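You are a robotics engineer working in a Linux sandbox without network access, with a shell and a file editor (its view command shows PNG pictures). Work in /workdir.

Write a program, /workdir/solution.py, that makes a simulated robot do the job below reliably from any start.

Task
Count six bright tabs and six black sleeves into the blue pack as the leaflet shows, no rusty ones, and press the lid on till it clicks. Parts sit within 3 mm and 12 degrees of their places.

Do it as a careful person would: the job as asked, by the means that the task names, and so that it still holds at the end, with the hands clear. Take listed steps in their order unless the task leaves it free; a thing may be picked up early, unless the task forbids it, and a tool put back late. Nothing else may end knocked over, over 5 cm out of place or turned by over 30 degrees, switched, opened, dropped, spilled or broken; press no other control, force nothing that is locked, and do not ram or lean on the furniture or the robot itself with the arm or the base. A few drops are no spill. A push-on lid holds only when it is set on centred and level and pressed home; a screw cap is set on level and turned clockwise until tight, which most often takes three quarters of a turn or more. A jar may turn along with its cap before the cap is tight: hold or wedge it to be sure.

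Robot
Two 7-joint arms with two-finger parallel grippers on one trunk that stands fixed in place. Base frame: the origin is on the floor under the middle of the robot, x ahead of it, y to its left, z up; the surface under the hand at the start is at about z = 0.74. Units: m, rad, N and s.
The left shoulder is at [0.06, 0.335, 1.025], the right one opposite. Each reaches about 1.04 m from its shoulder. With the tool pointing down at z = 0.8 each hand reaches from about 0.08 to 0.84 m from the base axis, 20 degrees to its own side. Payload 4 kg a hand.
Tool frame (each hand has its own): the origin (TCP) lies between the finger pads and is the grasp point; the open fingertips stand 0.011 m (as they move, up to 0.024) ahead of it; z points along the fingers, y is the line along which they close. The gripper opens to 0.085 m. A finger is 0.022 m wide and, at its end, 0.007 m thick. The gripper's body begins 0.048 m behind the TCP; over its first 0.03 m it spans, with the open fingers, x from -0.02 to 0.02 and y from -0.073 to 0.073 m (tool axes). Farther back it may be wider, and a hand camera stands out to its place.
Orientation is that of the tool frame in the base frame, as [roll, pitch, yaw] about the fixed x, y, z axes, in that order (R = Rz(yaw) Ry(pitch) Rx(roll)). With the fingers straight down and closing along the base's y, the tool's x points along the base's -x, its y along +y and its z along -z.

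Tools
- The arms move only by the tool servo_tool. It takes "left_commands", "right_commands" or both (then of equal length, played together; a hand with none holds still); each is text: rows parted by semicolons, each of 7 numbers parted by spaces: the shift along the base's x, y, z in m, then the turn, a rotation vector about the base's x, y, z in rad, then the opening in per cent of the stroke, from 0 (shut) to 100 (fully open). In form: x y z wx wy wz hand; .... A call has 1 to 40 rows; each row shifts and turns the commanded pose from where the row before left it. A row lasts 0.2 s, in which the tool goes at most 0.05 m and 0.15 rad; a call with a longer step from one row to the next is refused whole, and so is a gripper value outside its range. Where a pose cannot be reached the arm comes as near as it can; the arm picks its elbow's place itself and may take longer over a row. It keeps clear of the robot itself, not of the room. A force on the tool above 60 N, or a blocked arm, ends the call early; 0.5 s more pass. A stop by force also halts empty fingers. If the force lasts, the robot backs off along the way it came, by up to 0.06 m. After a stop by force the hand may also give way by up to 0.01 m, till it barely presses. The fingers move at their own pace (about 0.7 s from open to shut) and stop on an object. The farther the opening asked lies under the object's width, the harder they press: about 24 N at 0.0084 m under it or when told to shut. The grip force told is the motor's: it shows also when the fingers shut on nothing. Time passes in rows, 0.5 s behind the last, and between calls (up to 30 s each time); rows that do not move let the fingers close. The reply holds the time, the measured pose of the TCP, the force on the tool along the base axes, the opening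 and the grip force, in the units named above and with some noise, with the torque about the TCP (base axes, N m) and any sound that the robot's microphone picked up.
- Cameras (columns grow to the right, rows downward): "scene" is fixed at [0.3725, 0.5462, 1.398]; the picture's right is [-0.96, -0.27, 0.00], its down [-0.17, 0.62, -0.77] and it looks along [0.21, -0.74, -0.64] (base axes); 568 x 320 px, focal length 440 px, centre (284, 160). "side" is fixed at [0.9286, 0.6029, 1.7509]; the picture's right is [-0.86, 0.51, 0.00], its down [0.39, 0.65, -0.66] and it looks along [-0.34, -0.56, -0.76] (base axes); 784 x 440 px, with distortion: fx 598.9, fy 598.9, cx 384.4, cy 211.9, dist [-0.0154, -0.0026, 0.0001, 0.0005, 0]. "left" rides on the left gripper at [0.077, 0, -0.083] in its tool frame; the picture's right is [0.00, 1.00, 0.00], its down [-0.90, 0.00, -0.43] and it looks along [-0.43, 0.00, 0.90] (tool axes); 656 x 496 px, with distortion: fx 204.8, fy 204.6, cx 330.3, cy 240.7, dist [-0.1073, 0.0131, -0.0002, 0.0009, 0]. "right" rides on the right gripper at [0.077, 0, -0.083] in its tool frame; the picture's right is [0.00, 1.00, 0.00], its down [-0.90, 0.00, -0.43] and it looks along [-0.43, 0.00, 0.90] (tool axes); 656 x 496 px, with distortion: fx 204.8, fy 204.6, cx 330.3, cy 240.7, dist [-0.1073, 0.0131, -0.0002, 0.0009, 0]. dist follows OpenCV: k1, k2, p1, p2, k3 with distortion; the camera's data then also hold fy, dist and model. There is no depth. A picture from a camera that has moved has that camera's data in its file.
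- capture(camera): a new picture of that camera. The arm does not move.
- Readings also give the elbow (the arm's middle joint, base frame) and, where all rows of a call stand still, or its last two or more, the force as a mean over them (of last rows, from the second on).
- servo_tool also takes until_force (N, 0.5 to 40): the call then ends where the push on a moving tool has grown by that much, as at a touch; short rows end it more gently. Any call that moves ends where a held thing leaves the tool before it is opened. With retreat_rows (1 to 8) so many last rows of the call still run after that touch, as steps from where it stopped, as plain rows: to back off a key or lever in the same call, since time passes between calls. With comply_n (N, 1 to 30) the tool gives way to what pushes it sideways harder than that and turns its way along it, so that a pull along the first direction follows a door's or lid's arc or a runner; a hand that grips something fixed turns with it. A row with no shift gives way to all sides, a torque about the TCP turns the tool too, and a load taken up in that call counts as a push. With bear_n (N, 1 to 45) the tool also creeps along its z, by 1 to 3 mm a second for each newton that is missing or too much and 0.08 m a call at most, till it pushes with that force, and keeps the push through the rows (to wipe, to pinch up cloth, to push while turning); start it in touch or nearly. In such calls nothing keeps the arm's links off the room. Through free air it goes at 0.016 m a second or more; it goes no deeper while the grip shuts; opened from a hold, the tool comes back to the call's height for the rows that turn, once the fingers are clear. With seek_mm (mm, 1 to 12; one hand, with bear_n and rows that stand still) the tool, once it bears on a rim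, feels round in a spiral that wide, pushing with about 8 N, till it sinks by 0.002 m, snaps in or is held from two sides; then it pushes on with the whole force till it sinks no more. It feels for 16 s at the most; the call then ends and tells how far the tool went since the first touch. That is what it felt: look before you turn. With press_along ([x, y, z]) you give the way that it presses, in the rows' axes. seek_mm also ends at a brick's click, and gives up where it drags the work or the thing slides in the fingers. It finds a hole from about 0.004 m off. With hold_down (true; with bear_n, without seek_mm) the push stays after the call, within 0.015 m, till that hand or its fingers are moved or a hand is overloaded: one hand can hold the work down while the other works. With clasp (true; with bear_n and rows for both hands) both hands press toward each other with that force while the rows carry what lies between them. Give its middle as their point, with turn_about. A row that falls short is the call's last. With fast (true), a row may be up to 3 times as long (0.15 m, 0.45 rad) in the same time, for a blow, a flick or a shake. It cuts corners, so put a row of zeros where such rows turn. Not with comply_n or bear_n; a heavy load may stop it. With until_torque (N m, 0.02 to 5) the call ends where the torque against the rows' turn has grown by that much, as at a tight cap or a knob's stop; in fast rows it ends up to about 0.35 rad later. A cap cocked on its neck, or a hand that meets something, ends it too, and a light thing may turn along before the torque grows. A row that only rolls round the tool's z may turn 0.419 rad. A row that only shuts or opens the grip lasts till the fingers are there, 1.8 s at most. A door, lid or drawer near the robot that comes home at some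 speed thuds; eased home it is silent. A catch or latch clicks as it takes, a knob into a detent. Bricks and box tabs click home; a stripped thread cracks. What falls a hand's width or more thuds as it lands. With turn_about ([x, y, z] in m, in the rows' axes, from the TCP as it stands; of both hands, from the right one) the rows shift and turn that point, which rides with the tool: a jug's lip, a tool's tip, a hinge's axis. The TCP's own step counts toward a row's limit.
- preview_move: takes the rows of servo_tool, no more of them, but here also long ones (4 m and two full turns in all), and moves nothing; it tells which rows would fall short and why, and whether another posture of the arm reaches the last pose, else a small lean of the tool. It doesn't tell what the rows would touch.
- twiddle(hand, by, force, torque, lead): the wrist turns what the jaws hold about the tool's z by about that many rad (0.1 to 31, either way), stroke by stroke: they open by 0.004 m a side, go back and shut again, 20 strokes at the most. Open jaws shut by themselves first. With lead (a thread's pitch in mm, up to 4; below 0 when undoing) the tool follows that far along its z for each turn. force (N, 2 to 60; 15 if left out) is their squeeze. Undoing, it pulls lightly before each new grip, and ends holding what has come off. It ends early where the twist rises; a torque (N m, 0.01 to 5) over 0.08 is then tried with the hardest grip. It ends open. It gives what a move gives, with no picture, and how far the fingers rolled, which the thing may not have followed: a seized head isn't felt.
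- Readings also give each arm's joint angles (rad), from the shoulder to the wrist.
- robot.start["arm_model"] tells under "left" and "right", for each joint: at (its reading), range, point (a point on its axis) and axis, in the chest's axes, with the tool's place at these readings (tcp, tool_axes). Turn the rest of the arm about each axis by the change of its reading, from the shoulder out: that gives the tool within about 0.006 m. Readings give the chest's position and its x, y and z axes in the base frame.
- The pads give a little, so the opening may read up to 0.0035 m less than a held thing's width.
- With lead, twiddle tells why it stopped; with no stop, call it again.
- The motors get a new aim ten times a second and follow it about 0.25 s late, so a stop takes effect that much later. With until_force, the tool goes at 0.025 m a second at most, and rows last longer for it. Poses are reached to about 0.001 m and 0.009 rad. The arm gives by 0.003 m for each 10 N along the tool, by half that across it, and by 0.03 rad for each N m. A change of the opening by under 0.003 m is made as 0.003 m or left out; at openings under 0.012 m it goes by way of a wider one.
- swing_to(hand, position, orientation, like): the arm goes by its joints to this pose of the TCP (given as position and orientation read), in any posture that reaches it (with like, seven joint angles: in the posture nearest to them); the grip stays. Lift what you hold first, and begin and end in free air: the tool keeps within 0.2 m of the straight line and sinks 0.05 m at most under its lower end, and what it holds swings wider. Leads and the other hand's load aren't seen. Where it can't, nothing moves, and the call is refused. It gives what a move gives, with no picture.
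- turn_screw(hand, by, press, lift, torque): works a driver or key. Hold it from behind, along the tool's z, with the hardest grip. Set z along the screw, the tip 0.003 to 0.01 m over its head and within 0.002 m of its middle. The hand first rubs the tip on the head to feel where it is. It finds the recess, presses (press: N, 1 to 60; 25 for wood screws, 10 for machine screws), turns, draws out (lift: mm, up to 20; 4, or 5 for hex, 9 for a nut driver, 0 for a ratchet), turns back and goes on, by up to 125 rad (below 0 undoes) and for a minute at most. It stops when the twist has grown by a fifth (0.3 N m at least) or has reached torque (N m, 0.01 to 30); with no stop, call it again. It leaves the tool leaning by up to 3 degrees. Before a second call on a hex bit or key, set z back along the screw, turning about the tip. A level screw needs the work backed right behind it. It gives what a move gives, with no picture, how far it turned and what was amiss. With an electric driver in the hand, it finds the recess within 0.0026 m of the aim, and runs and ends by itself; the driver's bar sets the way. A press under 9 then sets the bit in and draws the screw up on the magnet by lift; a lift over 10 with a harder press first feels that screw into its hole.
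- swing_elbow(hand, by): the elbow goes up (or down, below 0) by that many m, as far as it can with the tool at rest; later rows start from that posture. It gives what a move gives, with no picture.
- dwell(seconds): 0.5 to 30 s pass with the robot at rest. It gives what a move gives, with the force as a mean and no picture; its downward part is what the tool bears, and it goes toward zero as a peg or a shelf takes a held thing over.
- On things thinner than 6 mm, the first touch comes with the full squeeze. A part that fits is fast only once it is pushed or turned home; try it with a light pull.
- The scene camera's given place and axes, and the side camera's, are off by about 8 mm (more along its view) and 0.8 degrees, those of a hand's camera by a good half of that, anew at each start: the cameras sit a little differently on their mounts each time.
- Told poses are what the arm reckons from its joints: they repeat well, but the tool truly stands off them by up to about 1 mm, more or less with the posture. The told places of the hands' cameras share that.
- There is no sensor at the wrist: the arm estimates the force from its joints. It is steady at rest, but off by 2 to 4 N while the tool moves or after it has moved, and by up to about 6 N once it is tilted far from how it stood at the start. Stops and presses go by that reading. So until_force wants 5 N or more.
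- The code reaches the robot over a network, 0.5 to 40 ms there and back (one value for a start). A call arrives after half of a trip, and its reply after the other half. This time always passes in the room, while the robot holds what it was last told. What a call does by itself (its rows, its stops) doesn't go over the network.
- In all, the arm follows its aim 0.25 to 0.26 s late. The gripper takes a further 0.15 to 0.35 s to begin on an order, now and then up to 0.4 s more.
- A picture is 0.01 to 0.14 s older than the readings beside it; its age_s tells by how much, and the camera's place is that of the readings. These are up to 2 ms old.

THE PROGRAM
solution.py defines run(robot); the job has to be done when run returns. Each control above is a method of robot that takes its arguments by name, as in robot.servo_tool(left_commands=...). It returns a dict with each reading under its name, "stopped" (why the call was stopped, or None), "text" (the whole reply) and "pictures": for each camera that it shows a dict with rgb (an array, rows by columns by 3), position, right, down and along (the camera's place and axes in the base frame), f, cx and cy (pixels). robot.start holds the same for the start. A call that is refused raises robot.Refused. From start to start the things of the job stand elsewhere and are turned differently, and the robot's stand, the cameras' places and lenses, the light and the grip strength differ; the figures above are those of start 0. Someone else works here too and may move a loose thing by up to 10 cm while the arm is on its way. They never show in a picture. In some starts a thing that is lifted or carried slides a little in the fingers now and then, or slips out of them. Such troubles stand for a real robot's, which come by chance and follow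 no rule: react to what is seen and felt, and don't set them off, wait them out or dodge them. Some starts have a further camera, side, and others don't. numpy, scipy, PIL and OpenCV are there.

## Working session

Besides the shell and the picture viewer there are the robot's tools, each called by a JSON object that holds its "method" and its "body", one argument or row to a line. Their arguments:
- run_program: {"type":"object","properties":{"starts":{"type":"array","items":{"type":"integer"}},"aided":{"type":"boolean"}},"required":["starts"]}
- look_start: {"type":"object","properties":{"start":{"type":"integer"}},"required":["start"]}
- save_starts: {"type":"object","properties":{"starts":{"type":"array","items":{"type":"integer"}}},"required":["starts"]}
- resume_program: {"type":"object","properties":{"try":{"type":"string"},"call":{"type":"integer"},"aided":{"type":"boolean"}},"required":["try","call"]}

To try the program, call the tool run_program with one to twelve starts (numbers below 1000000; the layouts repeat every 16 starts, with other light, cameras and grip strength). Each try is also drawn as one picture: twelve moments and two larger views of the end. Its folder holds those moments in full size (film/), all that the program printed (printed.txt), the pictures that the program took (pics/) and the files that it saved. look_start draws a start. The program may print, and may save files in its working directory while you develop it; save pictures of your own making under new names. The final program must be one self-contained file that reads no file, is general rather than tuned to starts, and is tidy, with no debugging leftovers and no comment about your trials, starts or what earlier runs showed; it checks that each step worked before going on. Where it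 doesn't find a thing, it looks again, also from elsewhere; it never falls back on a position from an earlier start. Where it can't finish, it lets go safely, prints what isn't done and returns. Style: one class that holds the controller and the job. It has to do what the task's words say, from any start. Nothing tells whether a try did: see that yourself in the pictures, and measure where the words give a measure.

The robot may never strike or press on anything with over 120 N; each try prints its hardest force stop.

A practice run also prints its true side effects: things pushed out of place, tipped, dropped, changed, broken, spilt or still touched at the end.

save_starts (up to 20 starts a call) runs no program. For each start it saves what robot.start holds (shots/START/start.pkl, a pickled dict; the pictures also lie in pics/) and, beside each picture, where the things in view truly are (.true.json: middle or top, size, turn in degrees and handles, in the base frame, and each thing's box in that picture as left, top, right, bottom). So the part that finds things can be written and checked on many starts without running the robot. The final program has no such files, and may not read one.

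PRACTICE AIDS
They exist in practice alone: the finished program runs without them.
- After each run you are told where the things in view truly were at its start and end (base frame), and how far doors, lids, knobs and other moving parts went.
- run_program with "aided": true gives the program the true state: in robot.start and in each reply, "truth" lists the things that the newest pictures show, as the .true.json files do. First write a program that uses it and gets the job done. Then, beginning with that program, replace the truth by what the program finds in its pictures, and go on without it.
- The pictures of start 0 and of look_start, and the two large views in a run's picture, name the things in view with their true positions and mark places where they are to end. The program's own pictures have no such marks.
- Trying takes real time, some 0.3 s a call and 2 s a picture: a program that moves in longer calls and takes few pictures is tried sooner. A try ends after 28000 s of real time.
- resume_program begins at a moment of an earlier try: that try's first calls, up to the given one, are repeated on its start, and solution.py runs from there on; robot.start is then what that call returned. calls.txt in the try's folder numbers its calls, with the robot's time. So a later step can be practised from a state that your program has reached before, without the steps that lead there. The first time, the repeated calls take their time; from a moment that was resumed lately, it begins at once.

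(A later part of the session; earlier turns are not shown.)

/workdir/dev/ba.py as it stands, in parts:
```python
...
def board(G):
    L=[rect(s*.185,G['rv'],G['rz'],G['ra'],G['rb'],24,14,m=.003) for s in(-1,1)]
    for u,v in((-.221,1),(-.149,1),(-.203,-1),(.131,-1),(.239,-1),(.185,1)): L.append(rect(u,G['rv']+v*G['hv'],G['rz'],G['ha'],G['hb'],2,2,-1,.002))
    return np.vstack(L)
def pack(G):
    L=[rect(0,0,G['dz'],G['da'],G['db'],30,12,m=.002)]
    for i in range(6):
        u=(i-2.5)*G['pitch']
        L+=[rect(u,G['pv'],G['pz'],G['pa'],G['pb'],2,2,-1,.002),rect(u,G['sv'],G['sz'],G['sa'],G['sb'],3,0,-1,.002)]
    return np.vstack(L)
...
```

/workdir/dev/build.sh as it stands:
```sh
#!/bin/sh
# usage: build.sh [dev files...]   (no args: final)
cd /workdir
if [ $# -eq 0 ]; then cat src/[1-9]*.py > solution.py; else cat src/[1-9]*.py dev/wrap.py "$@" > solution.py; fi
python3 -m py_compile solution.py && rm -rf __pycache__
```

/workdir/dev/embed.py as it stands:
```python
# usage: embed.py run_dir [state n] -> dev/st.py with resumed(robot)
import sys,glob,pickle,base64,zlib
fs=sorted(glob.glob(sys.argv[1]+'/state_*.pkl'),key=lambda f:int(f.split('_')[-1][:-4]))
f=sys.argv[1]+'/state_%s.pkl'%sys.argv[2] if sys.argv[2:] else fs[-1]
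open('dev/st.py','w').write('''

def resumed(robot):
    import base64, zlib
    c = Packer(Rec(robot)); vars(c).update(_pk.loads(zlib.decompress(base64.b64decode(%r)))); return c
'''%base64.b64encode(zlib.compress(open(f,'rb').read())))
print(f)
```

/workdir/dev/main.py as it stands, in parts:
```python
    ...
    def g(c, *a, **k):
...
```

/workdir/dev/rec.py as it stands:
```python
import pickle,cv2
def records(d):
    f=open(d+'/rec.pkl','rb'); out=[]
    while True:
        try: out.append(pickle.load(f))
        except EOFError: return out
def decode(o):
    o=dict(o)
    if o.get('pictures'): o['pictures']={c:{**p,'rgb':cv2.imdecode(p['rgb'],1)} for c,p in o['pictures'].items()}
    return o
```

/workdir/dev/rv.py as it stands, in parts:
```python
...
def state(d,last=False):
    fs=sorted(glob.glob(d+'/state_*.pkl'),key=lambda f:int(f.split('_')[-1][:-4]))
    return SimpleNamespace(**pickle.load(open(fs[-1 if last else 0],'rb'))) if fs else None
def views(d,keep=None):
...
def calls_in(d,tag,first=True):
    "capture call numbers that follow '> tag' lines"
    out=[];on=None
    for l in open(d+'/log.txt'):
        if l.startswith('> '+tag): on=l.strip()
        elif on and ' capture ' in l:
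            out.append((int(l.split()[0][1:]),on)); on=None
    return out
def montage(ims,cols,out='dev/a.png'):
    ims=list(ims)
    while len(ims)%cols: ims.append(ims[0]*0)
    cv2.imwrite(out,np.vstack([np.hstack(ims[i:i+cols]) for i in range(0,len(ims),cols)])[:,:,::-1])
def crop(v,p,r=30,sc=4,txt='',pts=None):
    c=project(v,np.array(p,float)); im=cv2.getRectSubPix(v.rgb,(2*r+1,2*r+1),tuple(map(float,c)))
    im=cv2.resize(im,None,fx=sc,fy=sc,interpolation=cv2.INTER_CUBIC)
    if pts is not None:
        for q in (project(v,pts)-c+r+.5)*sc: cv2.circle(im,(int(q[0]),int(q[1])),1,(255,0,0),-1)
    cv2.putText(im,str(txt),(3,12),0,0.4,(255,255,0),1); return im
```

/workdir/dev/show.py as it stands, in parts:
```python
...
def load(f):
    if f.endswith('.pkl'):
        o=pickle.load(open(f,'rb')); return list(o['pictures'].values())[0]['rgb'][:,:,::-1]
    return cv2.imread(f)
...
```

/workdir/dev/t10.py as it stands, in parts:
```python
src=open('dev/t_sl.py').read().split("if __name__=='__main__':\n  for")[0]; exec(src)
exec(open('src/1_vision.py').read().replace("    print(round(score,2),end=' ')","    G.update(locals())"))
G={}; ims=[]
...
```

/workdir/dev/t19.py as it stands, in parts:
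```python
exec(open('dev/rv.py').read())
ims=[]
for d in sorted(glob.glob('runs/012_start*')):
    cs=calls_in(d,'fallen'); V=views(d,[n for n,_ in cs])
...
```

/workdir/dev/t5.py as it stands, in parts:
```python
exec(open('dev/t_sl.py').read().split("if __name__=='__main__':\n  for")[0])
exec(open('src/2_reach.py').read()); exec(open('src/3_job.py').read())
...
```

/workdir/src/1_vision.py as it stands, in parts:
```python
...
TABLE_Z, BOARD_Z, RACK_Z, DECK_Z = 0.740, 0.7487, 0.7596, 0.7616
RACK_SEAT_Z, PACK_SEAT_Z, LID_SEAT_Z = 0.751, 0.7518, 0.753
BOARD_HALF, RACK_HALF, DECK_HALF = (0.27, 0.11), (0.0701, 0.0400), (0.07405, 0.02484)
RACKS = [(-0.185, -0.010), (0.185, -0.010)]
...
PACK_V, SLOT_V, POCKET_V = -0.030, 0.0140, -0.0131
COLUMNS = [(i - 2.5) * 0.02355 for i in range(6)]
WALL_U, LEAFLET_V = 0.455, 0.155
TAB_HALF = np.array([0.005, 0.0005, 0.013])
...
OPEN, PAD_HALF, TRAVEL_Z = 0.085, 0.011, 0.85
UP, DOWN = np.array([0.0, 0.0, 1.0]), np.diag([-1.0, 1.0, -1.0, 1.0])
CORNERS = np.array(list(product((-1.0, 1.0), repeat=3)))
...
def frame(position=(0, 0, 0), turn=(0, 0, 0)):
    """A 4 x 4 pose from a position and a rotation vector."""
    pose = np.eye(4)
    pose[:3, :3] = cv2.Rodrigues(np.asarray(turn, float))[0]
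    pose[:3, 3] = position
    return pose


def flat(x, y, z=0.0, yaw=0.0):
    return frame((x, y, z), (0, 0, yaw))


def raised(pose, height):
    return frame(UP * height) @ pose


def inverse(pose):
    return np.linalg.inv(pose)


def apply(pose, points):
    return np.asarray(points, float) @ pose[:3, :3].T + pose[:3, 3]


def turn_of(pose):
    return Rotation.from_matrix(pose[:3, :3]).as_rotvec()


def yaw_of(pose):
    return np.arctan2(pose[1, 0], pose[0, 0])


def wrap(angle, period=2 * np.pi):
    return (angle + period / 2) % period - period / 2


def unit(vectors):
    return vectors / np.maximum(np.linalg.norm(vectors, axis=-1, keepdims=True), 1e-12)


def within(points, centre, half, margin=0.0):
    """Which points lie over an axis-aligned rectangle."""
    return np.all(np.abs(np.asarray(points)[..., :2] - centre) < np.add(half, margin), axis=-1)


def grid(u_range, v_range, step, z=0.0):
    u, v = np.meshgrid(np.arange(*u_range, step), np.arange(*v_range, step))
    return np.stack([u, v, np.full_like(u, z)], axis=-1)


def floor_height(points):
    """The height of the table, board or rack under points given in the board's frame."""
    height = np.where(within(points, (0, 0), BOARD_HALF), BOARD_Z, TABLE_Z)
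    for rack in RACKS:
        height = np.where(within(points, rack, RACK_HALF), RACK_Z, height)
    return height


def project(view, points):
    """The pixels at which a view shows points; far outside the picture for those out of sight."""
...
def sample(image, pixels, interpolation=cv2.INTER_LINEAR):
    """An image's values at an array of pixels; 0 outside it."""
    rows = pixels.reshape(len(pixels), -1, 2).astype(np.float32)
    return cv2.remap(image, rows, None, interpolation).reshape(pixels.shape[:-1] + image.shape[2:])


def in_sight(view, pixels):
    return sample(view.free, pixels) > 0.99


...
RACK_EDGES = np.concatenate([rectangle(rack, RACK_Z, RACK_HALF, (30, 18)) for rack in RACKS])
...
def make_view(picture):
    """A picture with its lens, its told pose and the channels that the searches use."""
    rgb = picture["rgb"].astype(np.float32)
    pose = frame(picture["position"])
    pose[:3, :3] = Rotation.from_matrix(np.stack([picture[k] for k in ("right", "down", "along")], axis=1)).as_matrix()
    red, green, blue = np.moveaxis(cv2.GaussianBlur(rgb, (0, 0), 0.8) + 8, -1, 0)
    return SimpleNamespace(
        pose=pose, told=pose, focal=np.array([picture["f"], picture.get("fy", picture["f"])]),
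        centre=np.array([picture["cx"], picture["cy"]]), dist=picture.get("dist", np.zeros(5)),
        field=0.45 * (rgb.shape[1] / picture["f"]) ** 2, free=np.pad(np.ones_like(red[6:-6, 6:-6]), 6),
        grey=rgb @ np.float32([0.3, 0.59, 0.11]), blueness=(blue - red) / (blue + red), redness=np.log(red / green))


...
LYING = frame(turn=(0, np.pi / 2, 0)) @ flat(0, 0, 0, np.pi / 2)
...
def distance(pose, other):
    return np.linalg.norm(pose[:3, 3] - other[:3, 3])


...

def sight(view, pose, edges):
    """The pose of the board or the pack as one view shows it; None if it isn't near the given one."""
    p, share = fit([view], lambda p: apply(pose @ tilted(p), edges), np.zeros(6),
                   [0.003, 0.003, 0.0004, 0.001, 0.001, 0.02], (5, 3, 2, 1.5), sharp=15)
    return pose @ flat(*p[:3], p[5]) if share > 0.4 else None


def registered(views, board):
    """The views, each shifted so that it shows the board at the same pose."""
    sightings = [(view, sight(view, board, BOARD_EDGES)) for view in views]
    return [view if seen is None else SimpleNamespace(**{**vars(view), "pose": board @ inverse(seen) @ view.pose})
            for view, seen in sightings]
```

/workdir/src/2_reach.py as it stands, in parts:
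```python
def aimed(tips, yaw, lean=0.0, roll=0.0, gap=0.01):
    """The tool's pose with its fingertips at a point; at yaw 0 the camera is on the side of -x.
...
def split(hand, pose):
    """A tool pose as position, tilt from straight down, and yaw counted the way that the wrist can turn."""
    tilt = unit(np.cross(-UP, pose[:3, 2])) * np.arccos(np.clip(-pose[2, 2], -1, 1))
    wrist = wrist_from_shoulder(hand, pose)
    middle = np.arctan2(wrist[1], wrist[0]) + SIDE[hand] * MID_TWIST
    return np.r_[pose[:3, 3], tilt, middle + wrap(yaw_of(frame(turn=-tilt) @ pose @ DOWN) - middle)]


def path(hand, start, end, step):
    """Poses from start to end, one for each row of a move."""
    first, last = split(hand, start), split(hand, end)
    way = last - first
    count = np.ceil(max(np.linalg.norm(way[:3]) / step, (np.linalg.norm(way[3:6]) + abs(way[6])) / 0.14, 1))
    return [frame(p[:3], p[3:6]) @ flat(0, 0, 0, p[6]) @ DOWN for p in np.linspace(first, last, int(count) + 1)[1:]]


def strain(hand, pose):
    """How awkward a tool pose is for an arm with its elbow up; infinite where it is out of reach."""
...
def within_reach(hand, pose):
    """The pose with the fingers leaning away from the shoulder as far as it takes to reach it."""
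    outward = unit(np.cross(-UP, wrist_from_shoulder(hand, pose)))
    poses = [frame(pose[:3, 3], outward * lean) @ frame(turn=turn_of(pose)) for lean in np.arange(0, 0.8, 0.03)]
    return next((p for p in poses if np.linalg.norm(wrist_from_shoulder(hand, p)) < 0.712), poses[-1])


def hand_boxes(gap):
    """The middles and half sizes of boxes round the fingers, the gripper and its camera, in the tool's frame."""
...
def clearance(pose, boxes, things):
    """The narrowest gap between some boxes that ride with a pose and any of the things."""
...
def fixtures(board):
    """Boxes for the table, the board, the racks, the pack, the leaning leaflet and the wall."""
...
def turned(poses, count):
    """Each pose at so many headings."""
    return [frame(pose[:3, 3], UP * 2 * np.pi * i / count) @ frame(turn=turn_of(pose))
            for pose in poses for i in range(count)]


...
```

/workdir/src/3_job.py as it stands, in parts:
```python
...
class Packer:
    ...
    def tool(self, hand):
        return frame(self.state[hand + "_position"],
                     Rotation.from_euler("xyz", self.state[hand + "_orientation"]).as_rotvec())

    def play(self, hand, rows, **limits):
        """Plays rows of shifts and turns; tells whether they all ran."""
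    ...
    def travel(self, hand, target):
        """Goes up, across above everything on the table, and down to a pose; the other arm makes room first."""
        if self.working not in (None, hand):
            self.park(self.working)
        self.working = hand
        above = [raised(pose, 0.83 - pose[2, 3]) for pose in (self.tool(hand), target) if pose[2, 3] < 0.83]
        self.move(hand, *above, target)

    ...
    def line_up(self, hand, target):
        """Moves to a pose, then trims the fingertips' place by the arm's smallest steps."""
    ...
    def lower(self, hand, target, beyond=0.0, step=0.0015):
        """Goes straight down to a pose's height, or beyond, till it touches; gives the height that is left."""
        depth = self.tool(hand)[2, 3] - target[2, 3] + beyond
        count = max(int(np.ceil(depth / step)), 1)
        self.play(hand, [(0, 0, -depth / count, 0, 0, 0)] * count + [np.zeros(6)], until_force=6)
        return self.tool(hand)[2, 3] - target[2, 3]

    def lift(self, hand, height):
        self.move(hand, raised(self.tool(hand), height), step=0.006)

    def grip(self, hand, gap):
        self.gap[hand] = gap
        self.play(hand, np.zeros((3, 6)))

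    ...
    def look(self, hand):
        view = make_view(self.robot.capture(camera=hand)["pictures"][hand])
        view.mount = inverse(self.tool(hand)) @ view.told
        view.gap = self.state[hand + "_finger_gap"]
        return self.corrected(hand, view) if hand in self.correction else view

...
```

{"method": "resume_program", "body": {
  "try": "012_start5",
  "call": 158,
  "aided": true
}}

```text
start 5: the program ran to its end; ended at 346 s after 49 calls; force stops 0; side effects: none; picture: runs/013_start5/film.png
truly, at the start (base frame, m): bright steel tab middle [0.666, 0.233, 0.764], turned -87.0 degrees; black plastic sleeve middle [0.572, 0.193, 0.75], turned 83.0 degrees; bright steel tab middle [0.671, 0.125, 0.764], turned -87.0 degrees; black plastic sleeve middle [0.599, 0.083, 0.759], turned 120.0 degrees; bright steel tab middle [0.719, 0.181, 0.764], turned -87.0 degrees; black plastic sleeve middle [0.829, 0.132, 0.75], turned -53.0 degrees; black plastic sleeve middle [0.635, -0.179, 0.759], turned 126.0 degrees; black plastic sleeve middle [0.774, -0.234, 0.759], turned 84.0 degrees; black plastic sleeve middle [0.585, -0.038, 0.75], turned 4.0 degrees; clear pack lid middle [0.774, -0.001, 0.765], turned -87.0 degrees; rusty reject tab middle [0.669, 0.161, 0.764], turned -87.0 degrees; rusty reject tab middle [0.733, -0.152, 0.764], turned -87.0 degrees; blue pack middle [0.682, -0.005, 0.755], turned -87.0 degrees; counting work board middle [0.712, -0.004, 0.75], turned -87.0 degrees
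truly, at the end (base frame, m): bright steel tab middle [0.709, 0.091, 0.749], turned 106.0 degrees; black plastic sleeve middle [0.572, 0.193, 0.75], turned 83.0 degrees; bright steel tab middle [0.693, 0.054, 0.765], turned -88.0 degrees; black plastic sleeve middle [0.599, 0.083, 0.759], turned 120.0 degrees; bright steel tab middle [0.711, 0.078, 0.751], turned 92.0 degrees; black plastic sleeve middle [0.829, 0.132, 0.75], turned -53.0 degrees; black plastic sleeve middle [0.635, -0.179, 0.759], turned 126.0 degrees; bright steel tab middle [0.63, -0.082, 0.749], turned -113.0 degrees; bright steel tab middle [0.699, -0.065, 0.765], turned -88.0 degrees; black plastic sleeve middle [0.774, -0.234, 0.759], turned 84.0 degrees; black plastic sleeve middle [0.585, -0.038, 0.75], turned 4.0 degrees; bright steel tab middle [0.71, -0.109, 0.76], turned -87.0 degrees; clear pack lid middle [0.774, -0.001, 0.765], turned -87.0 degrees; blue pack middle [0.682, -0.006, 0.755], turned -88.0 degrees; counting work board middle [0.712, -0.004, 0.75], turned -87.0 degrees; rusty reject tab middle [0.733, -0.152, 0.764], turned -87.0 degrees
start [ 97.73 -39.03 749.  ] 0 90
 left 0.0002 [0.4, -0.1, 3.0] [2.0, -0.1, 3.2] None -0.0003
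drag1 [ 97.26 -72.04 749.  ] 0 90
 left -0.0002 [-0.3, 0.2, 2.9] [1.0, -0.9, 1.8] None -0.0001
drag2 [ 75.61 -86.09 749.  ] -26 90
pinch 0 -0.0001 [-0.1, -0.2, 3.2] (0.0032, 0.0, [0.2, 0.3, 3.0]) 0.0051 0.0
after [ 75.61 -86.09 749.  ] -26 90
pinch 0 -0.0001 [-1.3, -0.1, 5.2] (0.0051, 0.1, [-0.2, 0.6, 1.3]) 0.0051 0.1
after [ 71.75 -82.91 749.  ] -26 90
pinch 0.5 -0.0002 [1.9, 0.6, 2.9] (0.0, 0.1, [1.9, 1.8, 2.4]) 0.0051 0.1
after [ 74.66 -85.05 749.  ] -26 90
```

```bash
cd /workdir
cat > dev/exp6.py <<'EOF'


def run(robot):
    c = resumed(robot); h = 'right'; B = c.board
    def where(p, tag):
        c.grip(h, .04)
        c.travel(h, within_reach(h, aimed((p[0] + .02, p[1], .80), -.3))); c.look(h)
        t = min([t for t in c.robot.truth if 'bright' in t['name']], key=lambda t: np.linalg.norm(np.subtract(t['centre'], p)))
        print(tag, apply(inverse(c.board), t['centre']) * 1000, round(t['yaw'] - np.degrees(yaw_of(c.board))), t['tilt'])
        return np.array(t['centre']), np.radians(t['yaw'])
    p, yaw = np.array([0.677, -0.103, 0.749]), yaw_of(B)
    def drag(p, yaw, q, turn, **kw):
        a = aimed((p[0], p[1], BOARD_Z + .001), yaw, gap=0); b = aimed((q[0], q[1], BOARD_Z + .001), yaw + turn, gap=0)
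        c.gap[h] = 0; c.travel(h, raised(a, .015)); left = c.lower(h, a, beyond=.002); f = c.state[h + '_force']
        poses = [a] + path(h, a, b, .005)
        c.play(h, [np.zeros(6)] * 3 + [np.r_[(n - m)[:3, 3], turn_of(n @ inverse(m))] for m, n in zip(poses, poses[1:])] + [np.zeros(6)], **kw)
        print(' left', round(left, 4), f, c.state[h + '_force'], c.state['stopped'], (c.tool(h) - b)[:3, 3] * 1000); c.lift(h, .02)
    for i in range(2):
        q = apply(c.board, (.098, -.106, .749)); drag(p, yaw + np.pi / 2, q, wrap(yaw_of(B) - yaw), bear_n=8); p, yaw = where(q, 'drag')
    # tab frame: x width, z toward the window end (= -v), y = face normal
    T = flat(*p[:2], BOARD_Z + .0005, yaw) @ frame(turn=(np.pi / 2, 0, 0))
    edge = apply(B, (apply(inverse(B), p)[0], -.11 - .0015 - .0045 / np.tan(1.0), BOARD_Z - .0045))
    a = aimed(edge, yaw - np.pi / 2, -1.0) @ frame((-PAD_HALF, 0, 0))
    if a[0, 2] < 0: a = aimed(edge, yaw - np.pi / 2, 1.0) @ frame((PAD_HALF, 0, 0))
    hold = inverse(T) @ a; print(a[:3, :3].round(2).tolist(), 'pad corners z', apply(a, [(s * PAD_HALF, 0, .0246) for s in (1, -1)])[:, 2] * 1000, strain(h, a), clearance(a, hand_boxes(.018), fixtures(B)))
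    lo = apply(a, [(s * PAD_HALF, 0, .0246) for s in (1, -1)]); a[:3, 3] += edge - lo[np.argmin(lo[:, 2])]; hold = inverse(T) @ a
    print('clear', clearance(a, hand_boxes(.018), fixtures(B)))
    c.gap[h] = .018; c.travel(h, raised(a, .025)); c.look(h); c.line_up(h, raised(a, .02)); print(c.lower(h, a, step=.003))
    c.grip(h, .006); print(c.state[h + '_finger_gap'], c.state[h + '_grasp_force']); c.lift(h, .02)
    goals = turned([B @ flat(.167, -.035, RACK_SEAT_Z + .013)], 2); g = min(goals, key=lambda g: strain(h, g @ hold)); b = g @ hold
    print('place', strain(h, b), clearance(b, hand_boxes(.018), fixtures(B)))
    c.travel(h, raised(b, .03)); v = c.look(h); s = sight(v, B, RACK_EDGES); print(None if s is None else (s - B)[:3, 3] * 1000)
    print([(apply(inverse(c.tool(h) @ inverse(hold)), t['centre']) * 1000, t['yaw'], t['tilt']) for t in c.robot.truth if t['centre'][2] > .78 and 'tab' in t['name']])
    if s is not None: b = s @ inverse(B) @ b
    c.line_up(h, raised(b, .014)); print('left', c.lower(h, b), c.state[h + '_force'])
    c.grip(h, .018); c.lift(h, .03); where(g[:3, 3], 'end')
EOF
sh dev/build.sh dev/main.py dev/st.py dev/exp6.py
cat > dev/t20.py <<'EOF'
exec(open('dev/rv.py').read())
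def pairs(d):
    st=state(d); L=open(d+'/log.txt').read(); import re
    caps=lambda s:[int(x) for x in re.findall(r'#(\d+) capture',s)]
    old=caps(L[:L.index('> take_stock')]); new=caps(L[L.index('> after'):])[:14]
    V=views(d,old+new); V=dict(zip(V,registered(list(V.values()),st.board)))
    return st,[(min((V[o] for o in old if V[o].hand==V[n].hand),key=lambda v:distance(v.pose,V[n].pose)),V[n]) for n in new]
def change(old,new):
    pts=apply(st.board,grid((-.3,.3),(-.14,.14),.0007,.757))
    a,b=(np.log(cv2.GaussianBlur(sample(np.float32(v.rgb),project(v,pts),cv2.INTER_CUBIC),(0,0),.7)+25) for v in (old,new))
    df=b-a; ok=in_sight(old,project(old,pts))&in_sight(new,project(new,pts))
    df-=np.median(df[ok],axis=0)
    return np.linalg.norm(df,axis=-1)*ok
if __name__=='__main__':
    st,P=pairs('runs/012_start6')
    montage([np.dstack([np.uint8(np.clip(change(o,n)[::-1][120:320,60:-60]*700,0,255))]*3) for o,n in [P[i] for i in (1,8,2,9,5,12,6,13)]],2)
EOF
python3 dev/t20.py
```

```text
(no output)
```

{"method": "resume_program", "body": {
  "try": "012_start5",
  "call": 158,
  "aided": true
}}

```text
start 5: the program crashed; ended at 307 s after 28 calls; force stops 0; side effects: cp tab3 is still touched; picture: runs/014_start5/film.png
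truly, at the start (base frame, m): bright steel tab middle [0.666, 0.233, 0.764], turned -87.0 degrees; black plastic sleeve middle [0.572, 0.193, 0.75], turned 83.0 degrees; bright steel tab middle [0.671, 0.125, 0.764], turned -87.0 degrees; black plastic sleeve middle [0.599, 0.083, 0.759], turned 120.0 degrees; bright steel tab middle [0.719, 0.181, 0.764], turned -87.0 degrees; black plastic sleeve middle [0.829, 0.132, 0.75], turned -53.0 degrees; black plastic sleeve middle [0.635, -0.179, 0.759], turned 126.0 degrees; black plastic sleeve middle [0.774, -0.234, 0.759], turned 84.0 degrees; black plastic sleeve middle [0.585, -0.038, 0.75], turned 4.0 degrees; clear pack lid middle [0.774, -0.001, 0.765], turned -87.0 degrees; rusty reject tab middle [0.669, 0.161, 0.764], turned -87.0 degrees; rusty reject tab middle [0.733, -0.152, 0.764], turned -87.0 degrees; blue pack middle [0.682, -0.005, 0.755], turned -87.0 degrees; counting work board middle [0.712, -0.004, 0.75], turned -87.0 degrees
truly, at the end (base frame, m): bright steel tab middle [0.709, 0.091, 0.749], turned 106.0 degrees; black plastic sleeve middle [0.572, 0.193, 0.75], turned 83.0 degrees; bright steel tab middle [0.693, 0.054, 0.765], turned -88.0 degrees; black plastic sleeve middle [0.599, 0.083, 0.759], turned 120.0 degrees; bright steel tab middle [0.711, 0.078, 0.751], turned 92.0 degrees; black plastic sleeve middle [0.829, 0.132, 0.75], turned -53.0 degrees; black plastic sleeve middle [0.635, -0.179, 0.759], turned 126.0 degrees; bright steel tab middle [0.672, -0.16, 0.8], turned -87.0 degrees; bright steel tab middle [0.699, -0.065, 0.765], turned -88.0 degrees; black plastic sleeve middle [0.774, -0.234, 0.759], turned 84.0 degrees; black plastic sleeve middle [0.585, -0.038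, 0.75], turned 4.0 degrees; bright steel tab middle [0.71, -0.109, 0.76], turned -87.0 degrees; clear pack lid middle [0.774, -0.001, 0.765], turned -87.0 degrees; rusty reject tab middle [0.733, -0.152, 0.764], turned -87.0 degrees; blue pack middle [0.682, -0.006, 0.755], turned -88.0 degrees; counting work board middle [0.712, -0.004, 0.75], turned -87.0 degrees
 left 0.0002 [1.0, 0.2, 3.7] [6.0, 0.7, 8.5] None [ 3.89  1.35 -0.44]
drag [  97.88 -103.1   749.  ] -1 90
 left -0.0002 [0.0, 0.3, 2.4] [2.9, 0.1, 5.9] None [ 2.79  0.75 -0.34]
drag [  97.88 -103.1   749.  ] 0 90
[[0.54, 0.05, 0.84], [0.03, -1.0, 0.04], [0.84, 0.0, -0.54]] pad corners z [762.85 744.34] inf 0.0002718844434711487
clear 2.1971932602116162e-05
5.238244275684867e-05
0.0104 20.2
place inf 0.0037190249702552247
Traceback (most recent call last):
  File "solution.py", line 1179, in run
    c.travel(h, raised(b, .03)); v = c.look(h); s = sight(v, B, RACK_EDGES); print(None if s is None else (s - B)[:3, 3] * 1000)
    ~~~~~~~~^^^^^^^^^^^^^^^^^^^
  File "solution.py", line 703, in travel
    self.move(hand, *above, target)
    ~~~~~~~~~^^^^^^^^^^^^^^^^^^^^^^
  File "solution.py", line 695, in move
    raise RuntimeError(f"the {hand} arm fell short")
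RuntimeError: the right arm fell short
```

View /workdir/dev/a.png

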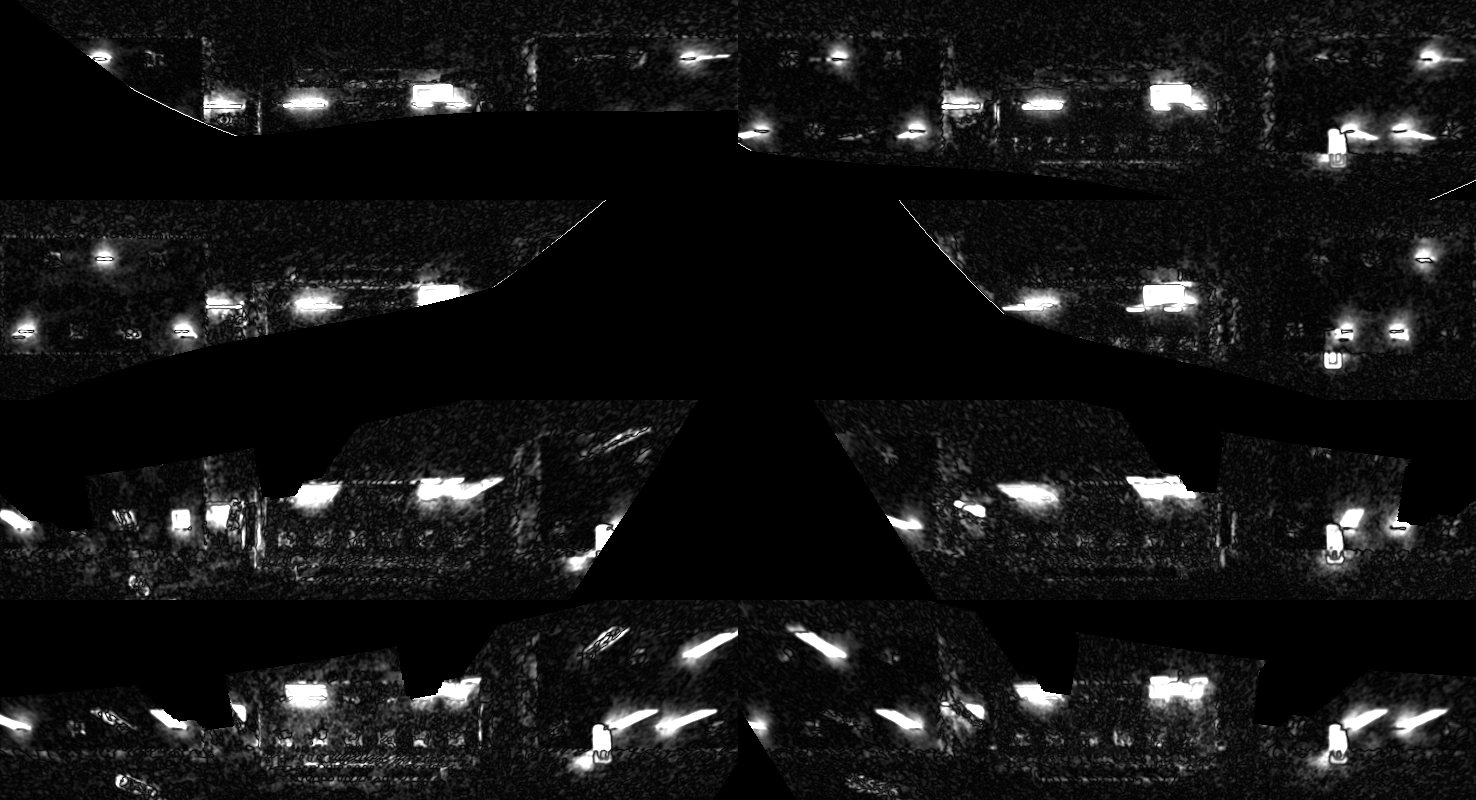

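```bash
cd /workdir
python3 - <<'EOF'
exec(open('/workdir/dev/rec.py').read())
r=records('/workdir/runs/014_start5')
for n in (17,20,25,26,28):
    o=r[n][2]
    if 'time_s' in o: print(n,o['time_s'],o['right_position'],o['right_orientation'],o['right_joint angles'],o['right_elbow'])
print(r[26][2]['text'][-420:])
print([j['range'] for j in records('/workdir/runs/012_start5')[0][2]['arm_model']['right']['joints']])
EOF
```

```text
17 292.2 [0.5877, -0.1072, 0.7916] [3.138, -0.998, 0.054] [0.826, 0.946, 0.22, 2.206, -0.541, -0.899, -0.178] [0.2958, -0.082, 1.2701]
20 294.2 [0.5876, -0.1081, 0.7871] [3.138, -0.998, 0.054] [0.822, 0.96, 0.216, 2.206, -0.536, -0.911, -0.187] [0.2989, -0.0809, 1.265]
25 301.4 [0.5871, -0.1079, 0.7868] [3.136, -0.998, 0.054] [0.822, 0.96, 0.216, 2.206, -0.538, -0.911, -0.187] [0.299, -0.0799, 1.2648]
26 305.6 [0.6806, -0.1604, 0.83] [-3.136, 0.284, 0.042] [0.239, 1.412, 0.215, 0.038, -0.276, 1.97, -0.206] [0.465, -0.2371, 1.09]
28 307.1 [0.6805, -0.16, 0.8303] [-3.134, 0.284, 0.044] [0.241, 1.41, 0.215, 0.04, -0.278, 1.969, -0.206] [0.4652, -0.236, 1.091]
t_joint angles: [0.239, 1.412, 0.215, 0.038, -0.276, 1.97, -0.206]
right_elbow: [0.465, -0.2371, 1.09]
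right hand out of reach, approached as far as the arm can: row 13 (row 13: joint 4 at its end (1 is at the shoulder); short by 0.011 m and 0.122 rad)
right joints allow a turn about the tool's z of: [2.793, -3.142]
chest position: [0.0, -0.0001, 1.0246]
chest axes: [[1.0, 0.0, 0.0], [0.0, 1.0, 0.0], [0.0, 0.0, 1.0]]Traceback (most recent call last):
  File "<stdin>", line 7, in <module>
KeyError: 'joints'
```

```bash
cd /workdir
python3 - <<'EOF'
p='src/1_vision.py'; s=open(p).read()
s=s.replace('''        grey=rgb @ np.float32([0.3, 0.59, 0.11]), blueness''','''        colour=cv2.GaussianBlur(picture["rgb"], (0, 0), 0.6),
        grey=rgb @ np.float32([0.3, 0.59, 0.11]), blueness''')
s=s.replace('''    """The height of the table, board or rack under points given in the board's frame."""
    height = np.where(within(points, (0, 0), BOARD_HALF), BOARD_Z, TABLE_Z)
    for rack in RACKS:
        height = np.where(within(points, rack, RACK_HALF), RACK_Z, height)
    return height
''','''    """The height of the table, board, rack or pack under points given in the board's frame."""
    return np.max([np.where(within(points, centre, half), z, TABLE_Z) for centre, half, z in TOPS], axis=0)
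''')
s=s.replace('''WALL_U, LEAFLET_V =''','''TOPS = [((0, 0), BOARD_HALF, BOARD_Z), ((0, PACK_V), DECK_HALF, DECK_Z)] + [(at, RACK_HALF, RACK_Z) for at in RACKS]
WALL_U, LEAFLET_V =''')
a=s.index('def sight(view, pose, edges):')
s=s[:a]+'''def colours(view, points):
    return np.log(sample(view.colour, project(view, points)) + np.float32(25))


def without_things(view, things):
    """The view less the parts that some things cover."""
    free = view.free.copy()
    for thing in things:
        pixels = project(view, apply(thing.pose, CORNERS * (thing.half + 0.0015)))
        if pixels.max() > 0:
            cv2.fillConvexPoly(free, cv2.convexHull(pixels[pixels[:, 0] > -500].round().astype(np.int32)), 0)
    return SimpleNamespace(**{**vars(view), "free": free})


def find_fallen_tab(views, earlier, board, known):
    """The rough pose of a tab that explains what is new since earlier views, beside the known things; or None."""
    pairs = [(without_things(view, known), old) for view in views for old in earlier
             if np.abs(view.told - old.told).max() < 0.025]

    def novelty(points, normals):
        total, count = 0.0, 0.0
        for view, old in pairs:
            ray = view.pose[:3, 3] - points
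            weight = in_sight(view, project(view, points)) * (0.15 / np.linalg.norm(ray, axis=-1)) ** 2
            exposure = np.log(np.median(view.grey[::8, ::8] / (old.grey[::8, ::8] + 0.5)))
            change = np.linalg.norm(colours(view, points) - colours(old, points) - exposure, axis=-1)
            facing = 0.2 + np.abs(np.sum(unit(ray) * normals, axis=-1))
            total, count = total + weight * facing * (np.minimum(change / 0.2, 1.8) - 1), count + weight
        return total, count

    def rate(trials):
        turns = Rotation.from_euler("ZXY", trials[:, 3:]).as_matrix()
        points = trials[:, None, :3] + face @ turns.transpose(0, 2, 1)
        sunk = np.maximum(floor_height(points) - points[..., 2] - 0.0005, 0).mean(axis=1)
        total, count = novelty(apply(board, points), (turns[:, None, :, 1]) @ board[:3, :3].T)
        return total.mean(axis=1) / (count.max(axis=1) + 0.5) - 200 * sunk

    face = grid((-0.004, 0.005), (-0.012, 0.013), 0.004).reshape(-1, 3)[:, (0, 2, 1)]
    plan = grid((-0.33, 0.33), (-0.2, 0.14), 0.002)
    plan[..., 2] = floor_height(plan) + 0.003
    total, count = novelty(apply(board, plan), UP)
    score = cv2.GaussianBlur(np.maximum(total / (count + 0.5) + 0.2, 0) * (count > 0.3), (0, 0), 2.5)
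    random, fits = np.random.default_rng(0), []
    for _ in range(3):
        place = plan[np.unravel_index(np.argmax(score), score.shape)]
        score[within(plan, place[:2], (0.02, 0.02))] = 0
        for lie, spin in ((np.pi / 2, 0.0), (0.0, 1.0)):
            spread = np.array([0.004, 0.004, 0.004, 0.5, 0.2, 0.2 + spin / 2])
            trials = np.r_[place, 0, lie, 0] + random.normal(size=(1200, 6)) * spread * (1, 1, 1, 6, 1, 3)
            for scale in 0.8 ** np.arange(4, 15):
                best = trials[np.argsort(-rate(trials))[:20]]
                trials = np.r_[best, np.repeat(best, 15, axis=0) + random.normal(size=(300, 6)) * spread * scale]
            fits.append((rate(best)[0], best[0]))
    score, p = max(fits, key=lambda found: found[0])
    pose = board @ frame(p[:3], Rotation.from_euler("ZXY", p[3:]).as_rotvec())
    return SimpleNamespace(pose=pose, half=TAB_HALF, share=score) if score > 0.05 else None


'''+s[a:]
open(p,'w').write(s)
EOF
cat > dev/t21.py <<'EOF'
exec(open('dev/t20.py').read().split("if __name__")[0])
ims=[]
for d in sorted(glob.glob('runs/012_start*')):
    st,P=pairs(d); s0=state(d); sl=state(d,True); B=st.board
    known=list(s0.tabs)+[SimpleNamespace(pose=sl.pack@flat(COLUMNS[i],SLOT_V,PACK_SEAT_Z+.013),half=TAB_HALF) for i in np.flatnonzero(sl.slots)]
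    cs=calls_in(d,'fallen'); V=views(d,[n for n,_ in cs]); T=[(n,eval(tag[tag.index('{'):]),tag.split()[2]) for n,tag in cs]
    for k in range(5):
        t0=time.time(); f=find_fallen_tab([n for o,n in P],[o for o,n in P],B,known)
        if not f: break
        known.append(f); n,t,tag=min(T,key=lambda t:np.linalg.norm(t[1]['centre']-f.pose[:3,3])); L=inverse(B)@f.pose; e=(L[:3,3]-apply(inverse(B),t['centre']))*1000
        print(d[-2:],f's{f.share:.2f}',tag if np.abs(e).max()<12 else (L[:3,3]*1000).round(),e.round(1),f'nz {abs(L[2,1]):.2f} h {(t["foot_top_z"][1]-t["foot_top_z"][0])*1000:.0f}/{2000*np.abs(L[2,:3])@TAB_HALF:.0f}',round(time.time()-t0))
        if np.abs(e).max()<12: ims.append((f,V[n],t,B,tag))
for f,v,t,B,tag in ims: del v.blueness,v.redness
pickle.dump(ims,open('dev/fallen.cache','wb'))
EOF
python3 dev/t21.py
```

```text
t1 s0.50 (136,14,760,y0,t90) [-0.  -0.8  0.2] nz 1.00 h 1/3 2
t1 s0.43 (101,-22,753,y93,t108) [-0.6  3.1 -3.4] nz 1.00 h 9/2 2
t1 s0.22 (-62,-18,767,y106,t90) [ 0.   1.2 -3.8] nz 0.98 h 10/6 3
t1 s0.19 (96,-22,754,y90,t109) [ 0.7 -1.6  0.6] nz 0.97 h 9/6 3
t1 s0.07 (96,-22,754,y90,t109) [-2.3  2.   3.5] nz 0.15 h 9/21 3
10 s0.41 (-117,-16,760,y0,t90) [0.3 0.3 0. ] nz 0.98 h 1/4 2
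10 s0.30 (-105,-36,749,y0,t90) [-0.5  0.  -0.1] nz 1.00 h 1/3 2
10 s0.23 [172.   8. 771.] [277.1  43.8  22.3] nz 0.05 h 1/26 3
10 s0.17 (-117,-16,760,y0,t90) [ 6.6 -2.5 -4.8] nz 0.22 h 1/11 3
10 s0.07 [171.   8. 772.] [276.9  44.   22.7] nz 0.21 h 1/27 3
t2 s0.73 (-33,-33,762,y-23,t90) [ 0.2 -1.3  0.9] nz 0.99 h 1/4 2
t2 s0.41 (100,-17,754,y269,t90) [-0.9 -2.5 -1. ] nz 0.98 h 10/4 2
t2 s0.38 (-74,-27,769,y0,t48) [ 2.   1.4 -4.1] nz 0.77 h 26/18 2
t2 s0.28 (188,-46,760,y0,t90) [-0.1 -0.2  0.6] nz 1.00 h 1/2 3
t2 s0.15 (100,-17,754,y269,t90) [-0.2  1.6 -1.7] nz 0.99 h 10/4 3
t5 s0.38 (-82,3,751,y180,t90) [-3.8 -1.  -0.3] nz 0.93 h 4/5 2
t5 s0.33 (105,-6,760,y0,t60) [-1.   1.9 -5.8] nz 0.88 h 22/14 2
t5 s0.19 (98,-39,749,y0,t90) [-0.6  0.4  0.2] nz 1.00 h 1/2 2
t5 s0.15 (98,-39,749,y0,t90) [-2.1 -1.2  1.2] nz 0.98 h 1/5 2
t5 s0.15 (98,-39,749,y0,t90) [-2.2  2.9  1.7] nz 0.97 h 1/4 2
t6 s0.53 (-43,-16,767,y239,t90) [-1.   0.  -2.3] nz 0.69 h 10/8 3
t6 s0.46 (43,-8,762,y91,t90) [ 0.   0.6 -0.7] nz 1.00 h 1/1 3
t6 s0.27 (158,-47,760,y0,t90) [-0.2  0.4  0.4] nz 1.00 h 1/2 3
t6 s0.17 (-102,-18,754,y87,t90) [ 0.2 -1.1  0. ] nz 0.95 h 10/8 3
t6 s0.10 (158,-47,760,y0,t90) [ 2.7 -0.5 -0.6] nz 0.83 h 1/16 3
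t9 s0.46 (99,-26,758,y0,t71) [ 8.8  4.3 -2.9] nz 0.87 h 18/14 2
t9 s0.40 [-15. -25. 774.] [-114.     1.2   16.2] nz 0.05 h 18/26 2
t9 s0.26 (116,-9,760,y0,t90) [ 0.6 -0.3  1. ] nz 1.00 h 1/2 2
t9 s0.14 (99,-26,758,y0,t71) [-0.1 -1.8 -0.9] nz 0.35 h 18/16 2
t9 s0.12 (116,-9,760,y0,t90) [-7.4  2.2 -4.2] nz 0.45 h 1/18 2Traceback (most recent call last):
  File "/workdir/dev/t21.py", line 13, in <module>
    for f,v,t,B,tag in ims: del v.blueness,v.redness
                                ^^^^^^^^^^
AttributeError: 'types.SimpleNamespace' object has no attribute 'blueness'
```

```bash
cd /workdir && cat > dev/t22.py <<'EOF'
exec(open('dev/t20.py').read().split("if __name__")[0])
ims=[]
for d,ks in (('runs/012_start2',(0,3)),('runs/012_start5',(2,3)),('runs/012_start6',(0,1))):
    st,P=pairs(d); B=st.board
    cs=calls_in(d,'fallen')
    for k in ks:
        n,tag=cs[k]; c=np.array(eval(tag[tag.index('{'):])['centre'])
        Q=sorted([p for p in P if in_sight(p[1],project(p[1],c[None]))[0]],key=lambda p:np.linalg.norm(p[1].pose[:3,3]-c))
        for o,v in [Q[0],Q[1]]+sorted(Q,key=lambda p:np.linalg.norm((p[1].pose[:3,3]-c)[:2])-p[1].pose[0,3])[:2]:
            a=crop(v,c,26,3,tag.split()[2][:14]); b=crop(o,c,26,3); df=np.log(a+25.)-np.log(b+25.)
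            ims+=[a,np.uint8(np.clip(128+df*200,0,255))]
montage(ims,8)
EOF
python3 dev/t22.py
```

```text
(no output)
```

View /workdir/dev/a.png

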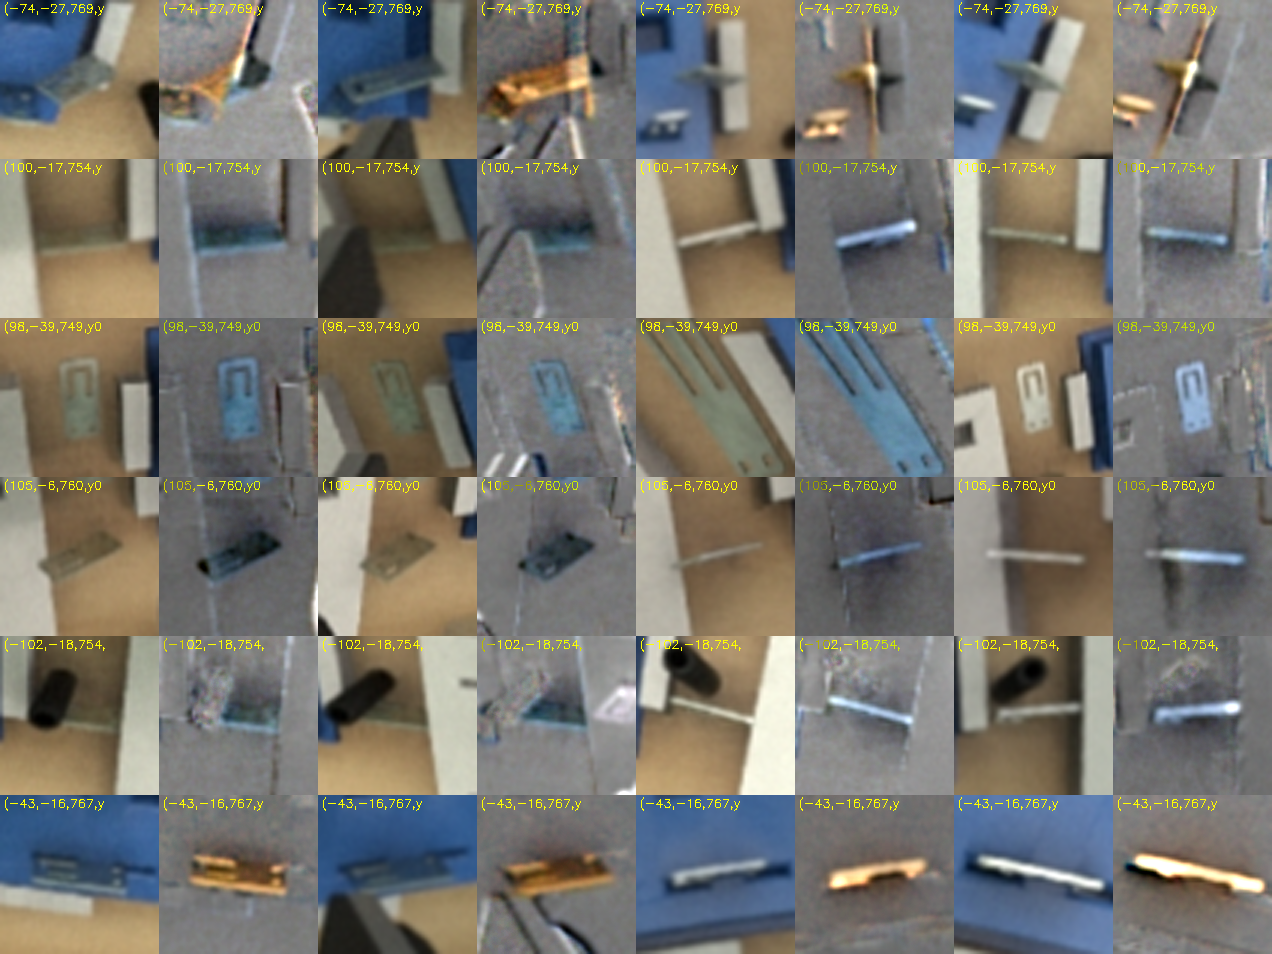

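```bash
cd /workdir && python3 - <<'EOF'
p='src/1_vision.py'; s=open(p).read()
s=s.replace('''def colours(view, points):
    return np.log(sample(view.colour, project(view, points)) + np.float32(25))
''','''def change(view, old, points):
    """How much the colour at some points differs between two views; mere shadow counts little."""
    now, then = (np.log(sample(v.colour, project(v, points)) + np.float32(25)) for v in (view, old))
    light = np.mean(now - then, axis=-1)
    hue = np.linalg.norm(now - then - light[..., None], axis=-1)
    light -= np.log(np.median((view.grey[::8, ::8] + 25) / (old.grey[::8, ::8] + 25)))
    return np.hypot(2 * hue, np.where(light > 0, 1.7, 0.8) * light)
''')
s=s.replace('''            exposure = np.log(np.median(view.grey[::8, ::8] / (old.grey[::8, ::8] + 0.5)))
            change = np.linalg.norm(colours(view, points) - colours(old, points) - exposure, axis=-1)
''','').replace("total, count = total + weight * facing * (np.minimum(change / 0.2, 1.8) - 1), count + weight","total += weight * facing * (np.minimum(change(view, old, points) / 0.18, 1.8) - 1)\n            count += weight")
a=s.index('def sight(view, pose, edges):')
s=s[:a]+'''def fit_flat_tab(view, middle):
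    """The tab that lies flat near a point, by its outline and its window; its z points to the window's end."""
    lines = [(-5, -11, -5, 11), (5, -11, 5, 11), (-3.5, 13, 3.5, 13), (-3.5, -13, 3.5, -13)]
    slits = [(-2.1, 2.5, -2.1, 9.5), (2.1, 2.5, 2.1, 9.5)]
    step, best = 0.0004, (0.0, None)
    patch = grid((-0.024, 0.0241), (-0.024, 0.0241), step)
    for yaw in np.radians(np.arange(0, 360, 3)):
        points = apply(flat(*middle, yaw), patch)
        image = np.log(sample(view.colour, project(view, points)) + np.float32(25))

        def at(x, y):
            row, column = (np.array([y, x]) / 1000 / step).round().astype(int) + 40
            return image[row:row + 41, column:column + 41]

        sides, window = [], []
        for x0, y0, x1, y1 in lines:
            dx, dy = (0.8, 0) if x0 == x1 else (0, 0.8)
            steps = [at(x + dx, y + dy) - at(x - dx, y - dy) for x, y in np.linspace((x0, y0), (x1, y1), 7)]
            sides.append(np.tanh(np.linalg.norm(steps, axis=-1) / 0.2).mean(axis=0))
        for x0, y0, x1, y1 in slits:
            ridge = [(at(x, y) - at(x - 2, y)) * (at(x, y) - at(x + 2, y)) for x, y in np.linspace((x0, y0), (x1, y1), 5)]
            window.append(np.tanh(np.sqrt(np.maximum(np.sum(ridge, axis=-1), 0)) / 0.15).mean(axis=0))
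        score = np.prod(sides + window, axis=0) ** (1 / 6)
        peak = np.unravel_index(np.argmax(score), score.shape)
        if score[peak] > best[0]:
            best = score[peak], flat(*points[40:, 40:][peak], yaw + np.pi / 2) @ LYING
    return SimpleNamespace(pose=best[1], half=TAB_HALF, share=best[0])


'''+s[a:]
open(p,'w').write(s)
EOF
sed -i 's/for f,v,t,B,tag in ims: del v.blueness,v.redness/for f,v,t,B,tag in ims: v.blueness=v.redness=None/; s/range(5)/range(4)/' dev/t21.py; python3 dev/t21.py | cut -c1-70
cat > dev/t23.py <<'EOF'
exec(open('dev/rv.py').read())
ims=[]
for f,v,t,B,tag in pickle.load(open('dev/fallen.cache','rb')):
    t0=time.time(); g=fit_flat_tab(v,f.pose[:3,3]); e=(g.pose[:3,3]-t['centre'])*1000
    ims.append(crop(v,t['centre'],34,2.5 if 0 else 3,f's{g.share:.2f} nz{abs(f.pose[2,1]):.1f} e{e[0]:.1f},{e[1]:.1f}',apply(g.pose,np.r_[CORNERS*TAB_HALF,[(0,0,z) for z in (.013,.014,.015,.016)]])))
print(time.time()-t0); montage(ims,7)
EOF
python3 dev/t23.py
```

```text
Traceback (most recent call last):
  File "/workdir/dev/t21.py", line 8, in <module>
    t0=time.time(); f=find_fallen_tab([n for o,n in P],[o for o,n in P],B,known)
                      ~~~~~~~~~~~~~~~^^^^^^^^^^^^^^^^^^^^^^^^^^^^^^^^^^^^^^^^^^^
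  File "<string>", line 555, in find_fallen_tab
  File "<string>", line 541, in novelty
TypeError: change() takes 2 positional arguments but 3 were given
Traceback (most recent call last):
  File "/workdir/dev/t23.py", line 3, in <module>
    for f,v,t,B,tag in pickle.load(open('dev/fallen.cache','rb')):
                                   ~~~~^^^^^^^^^^^^^^^^^^^^^^^^^
FileNotFoundError: [Errno 2] No such file or directory: 'dev/fallen.cache'
```

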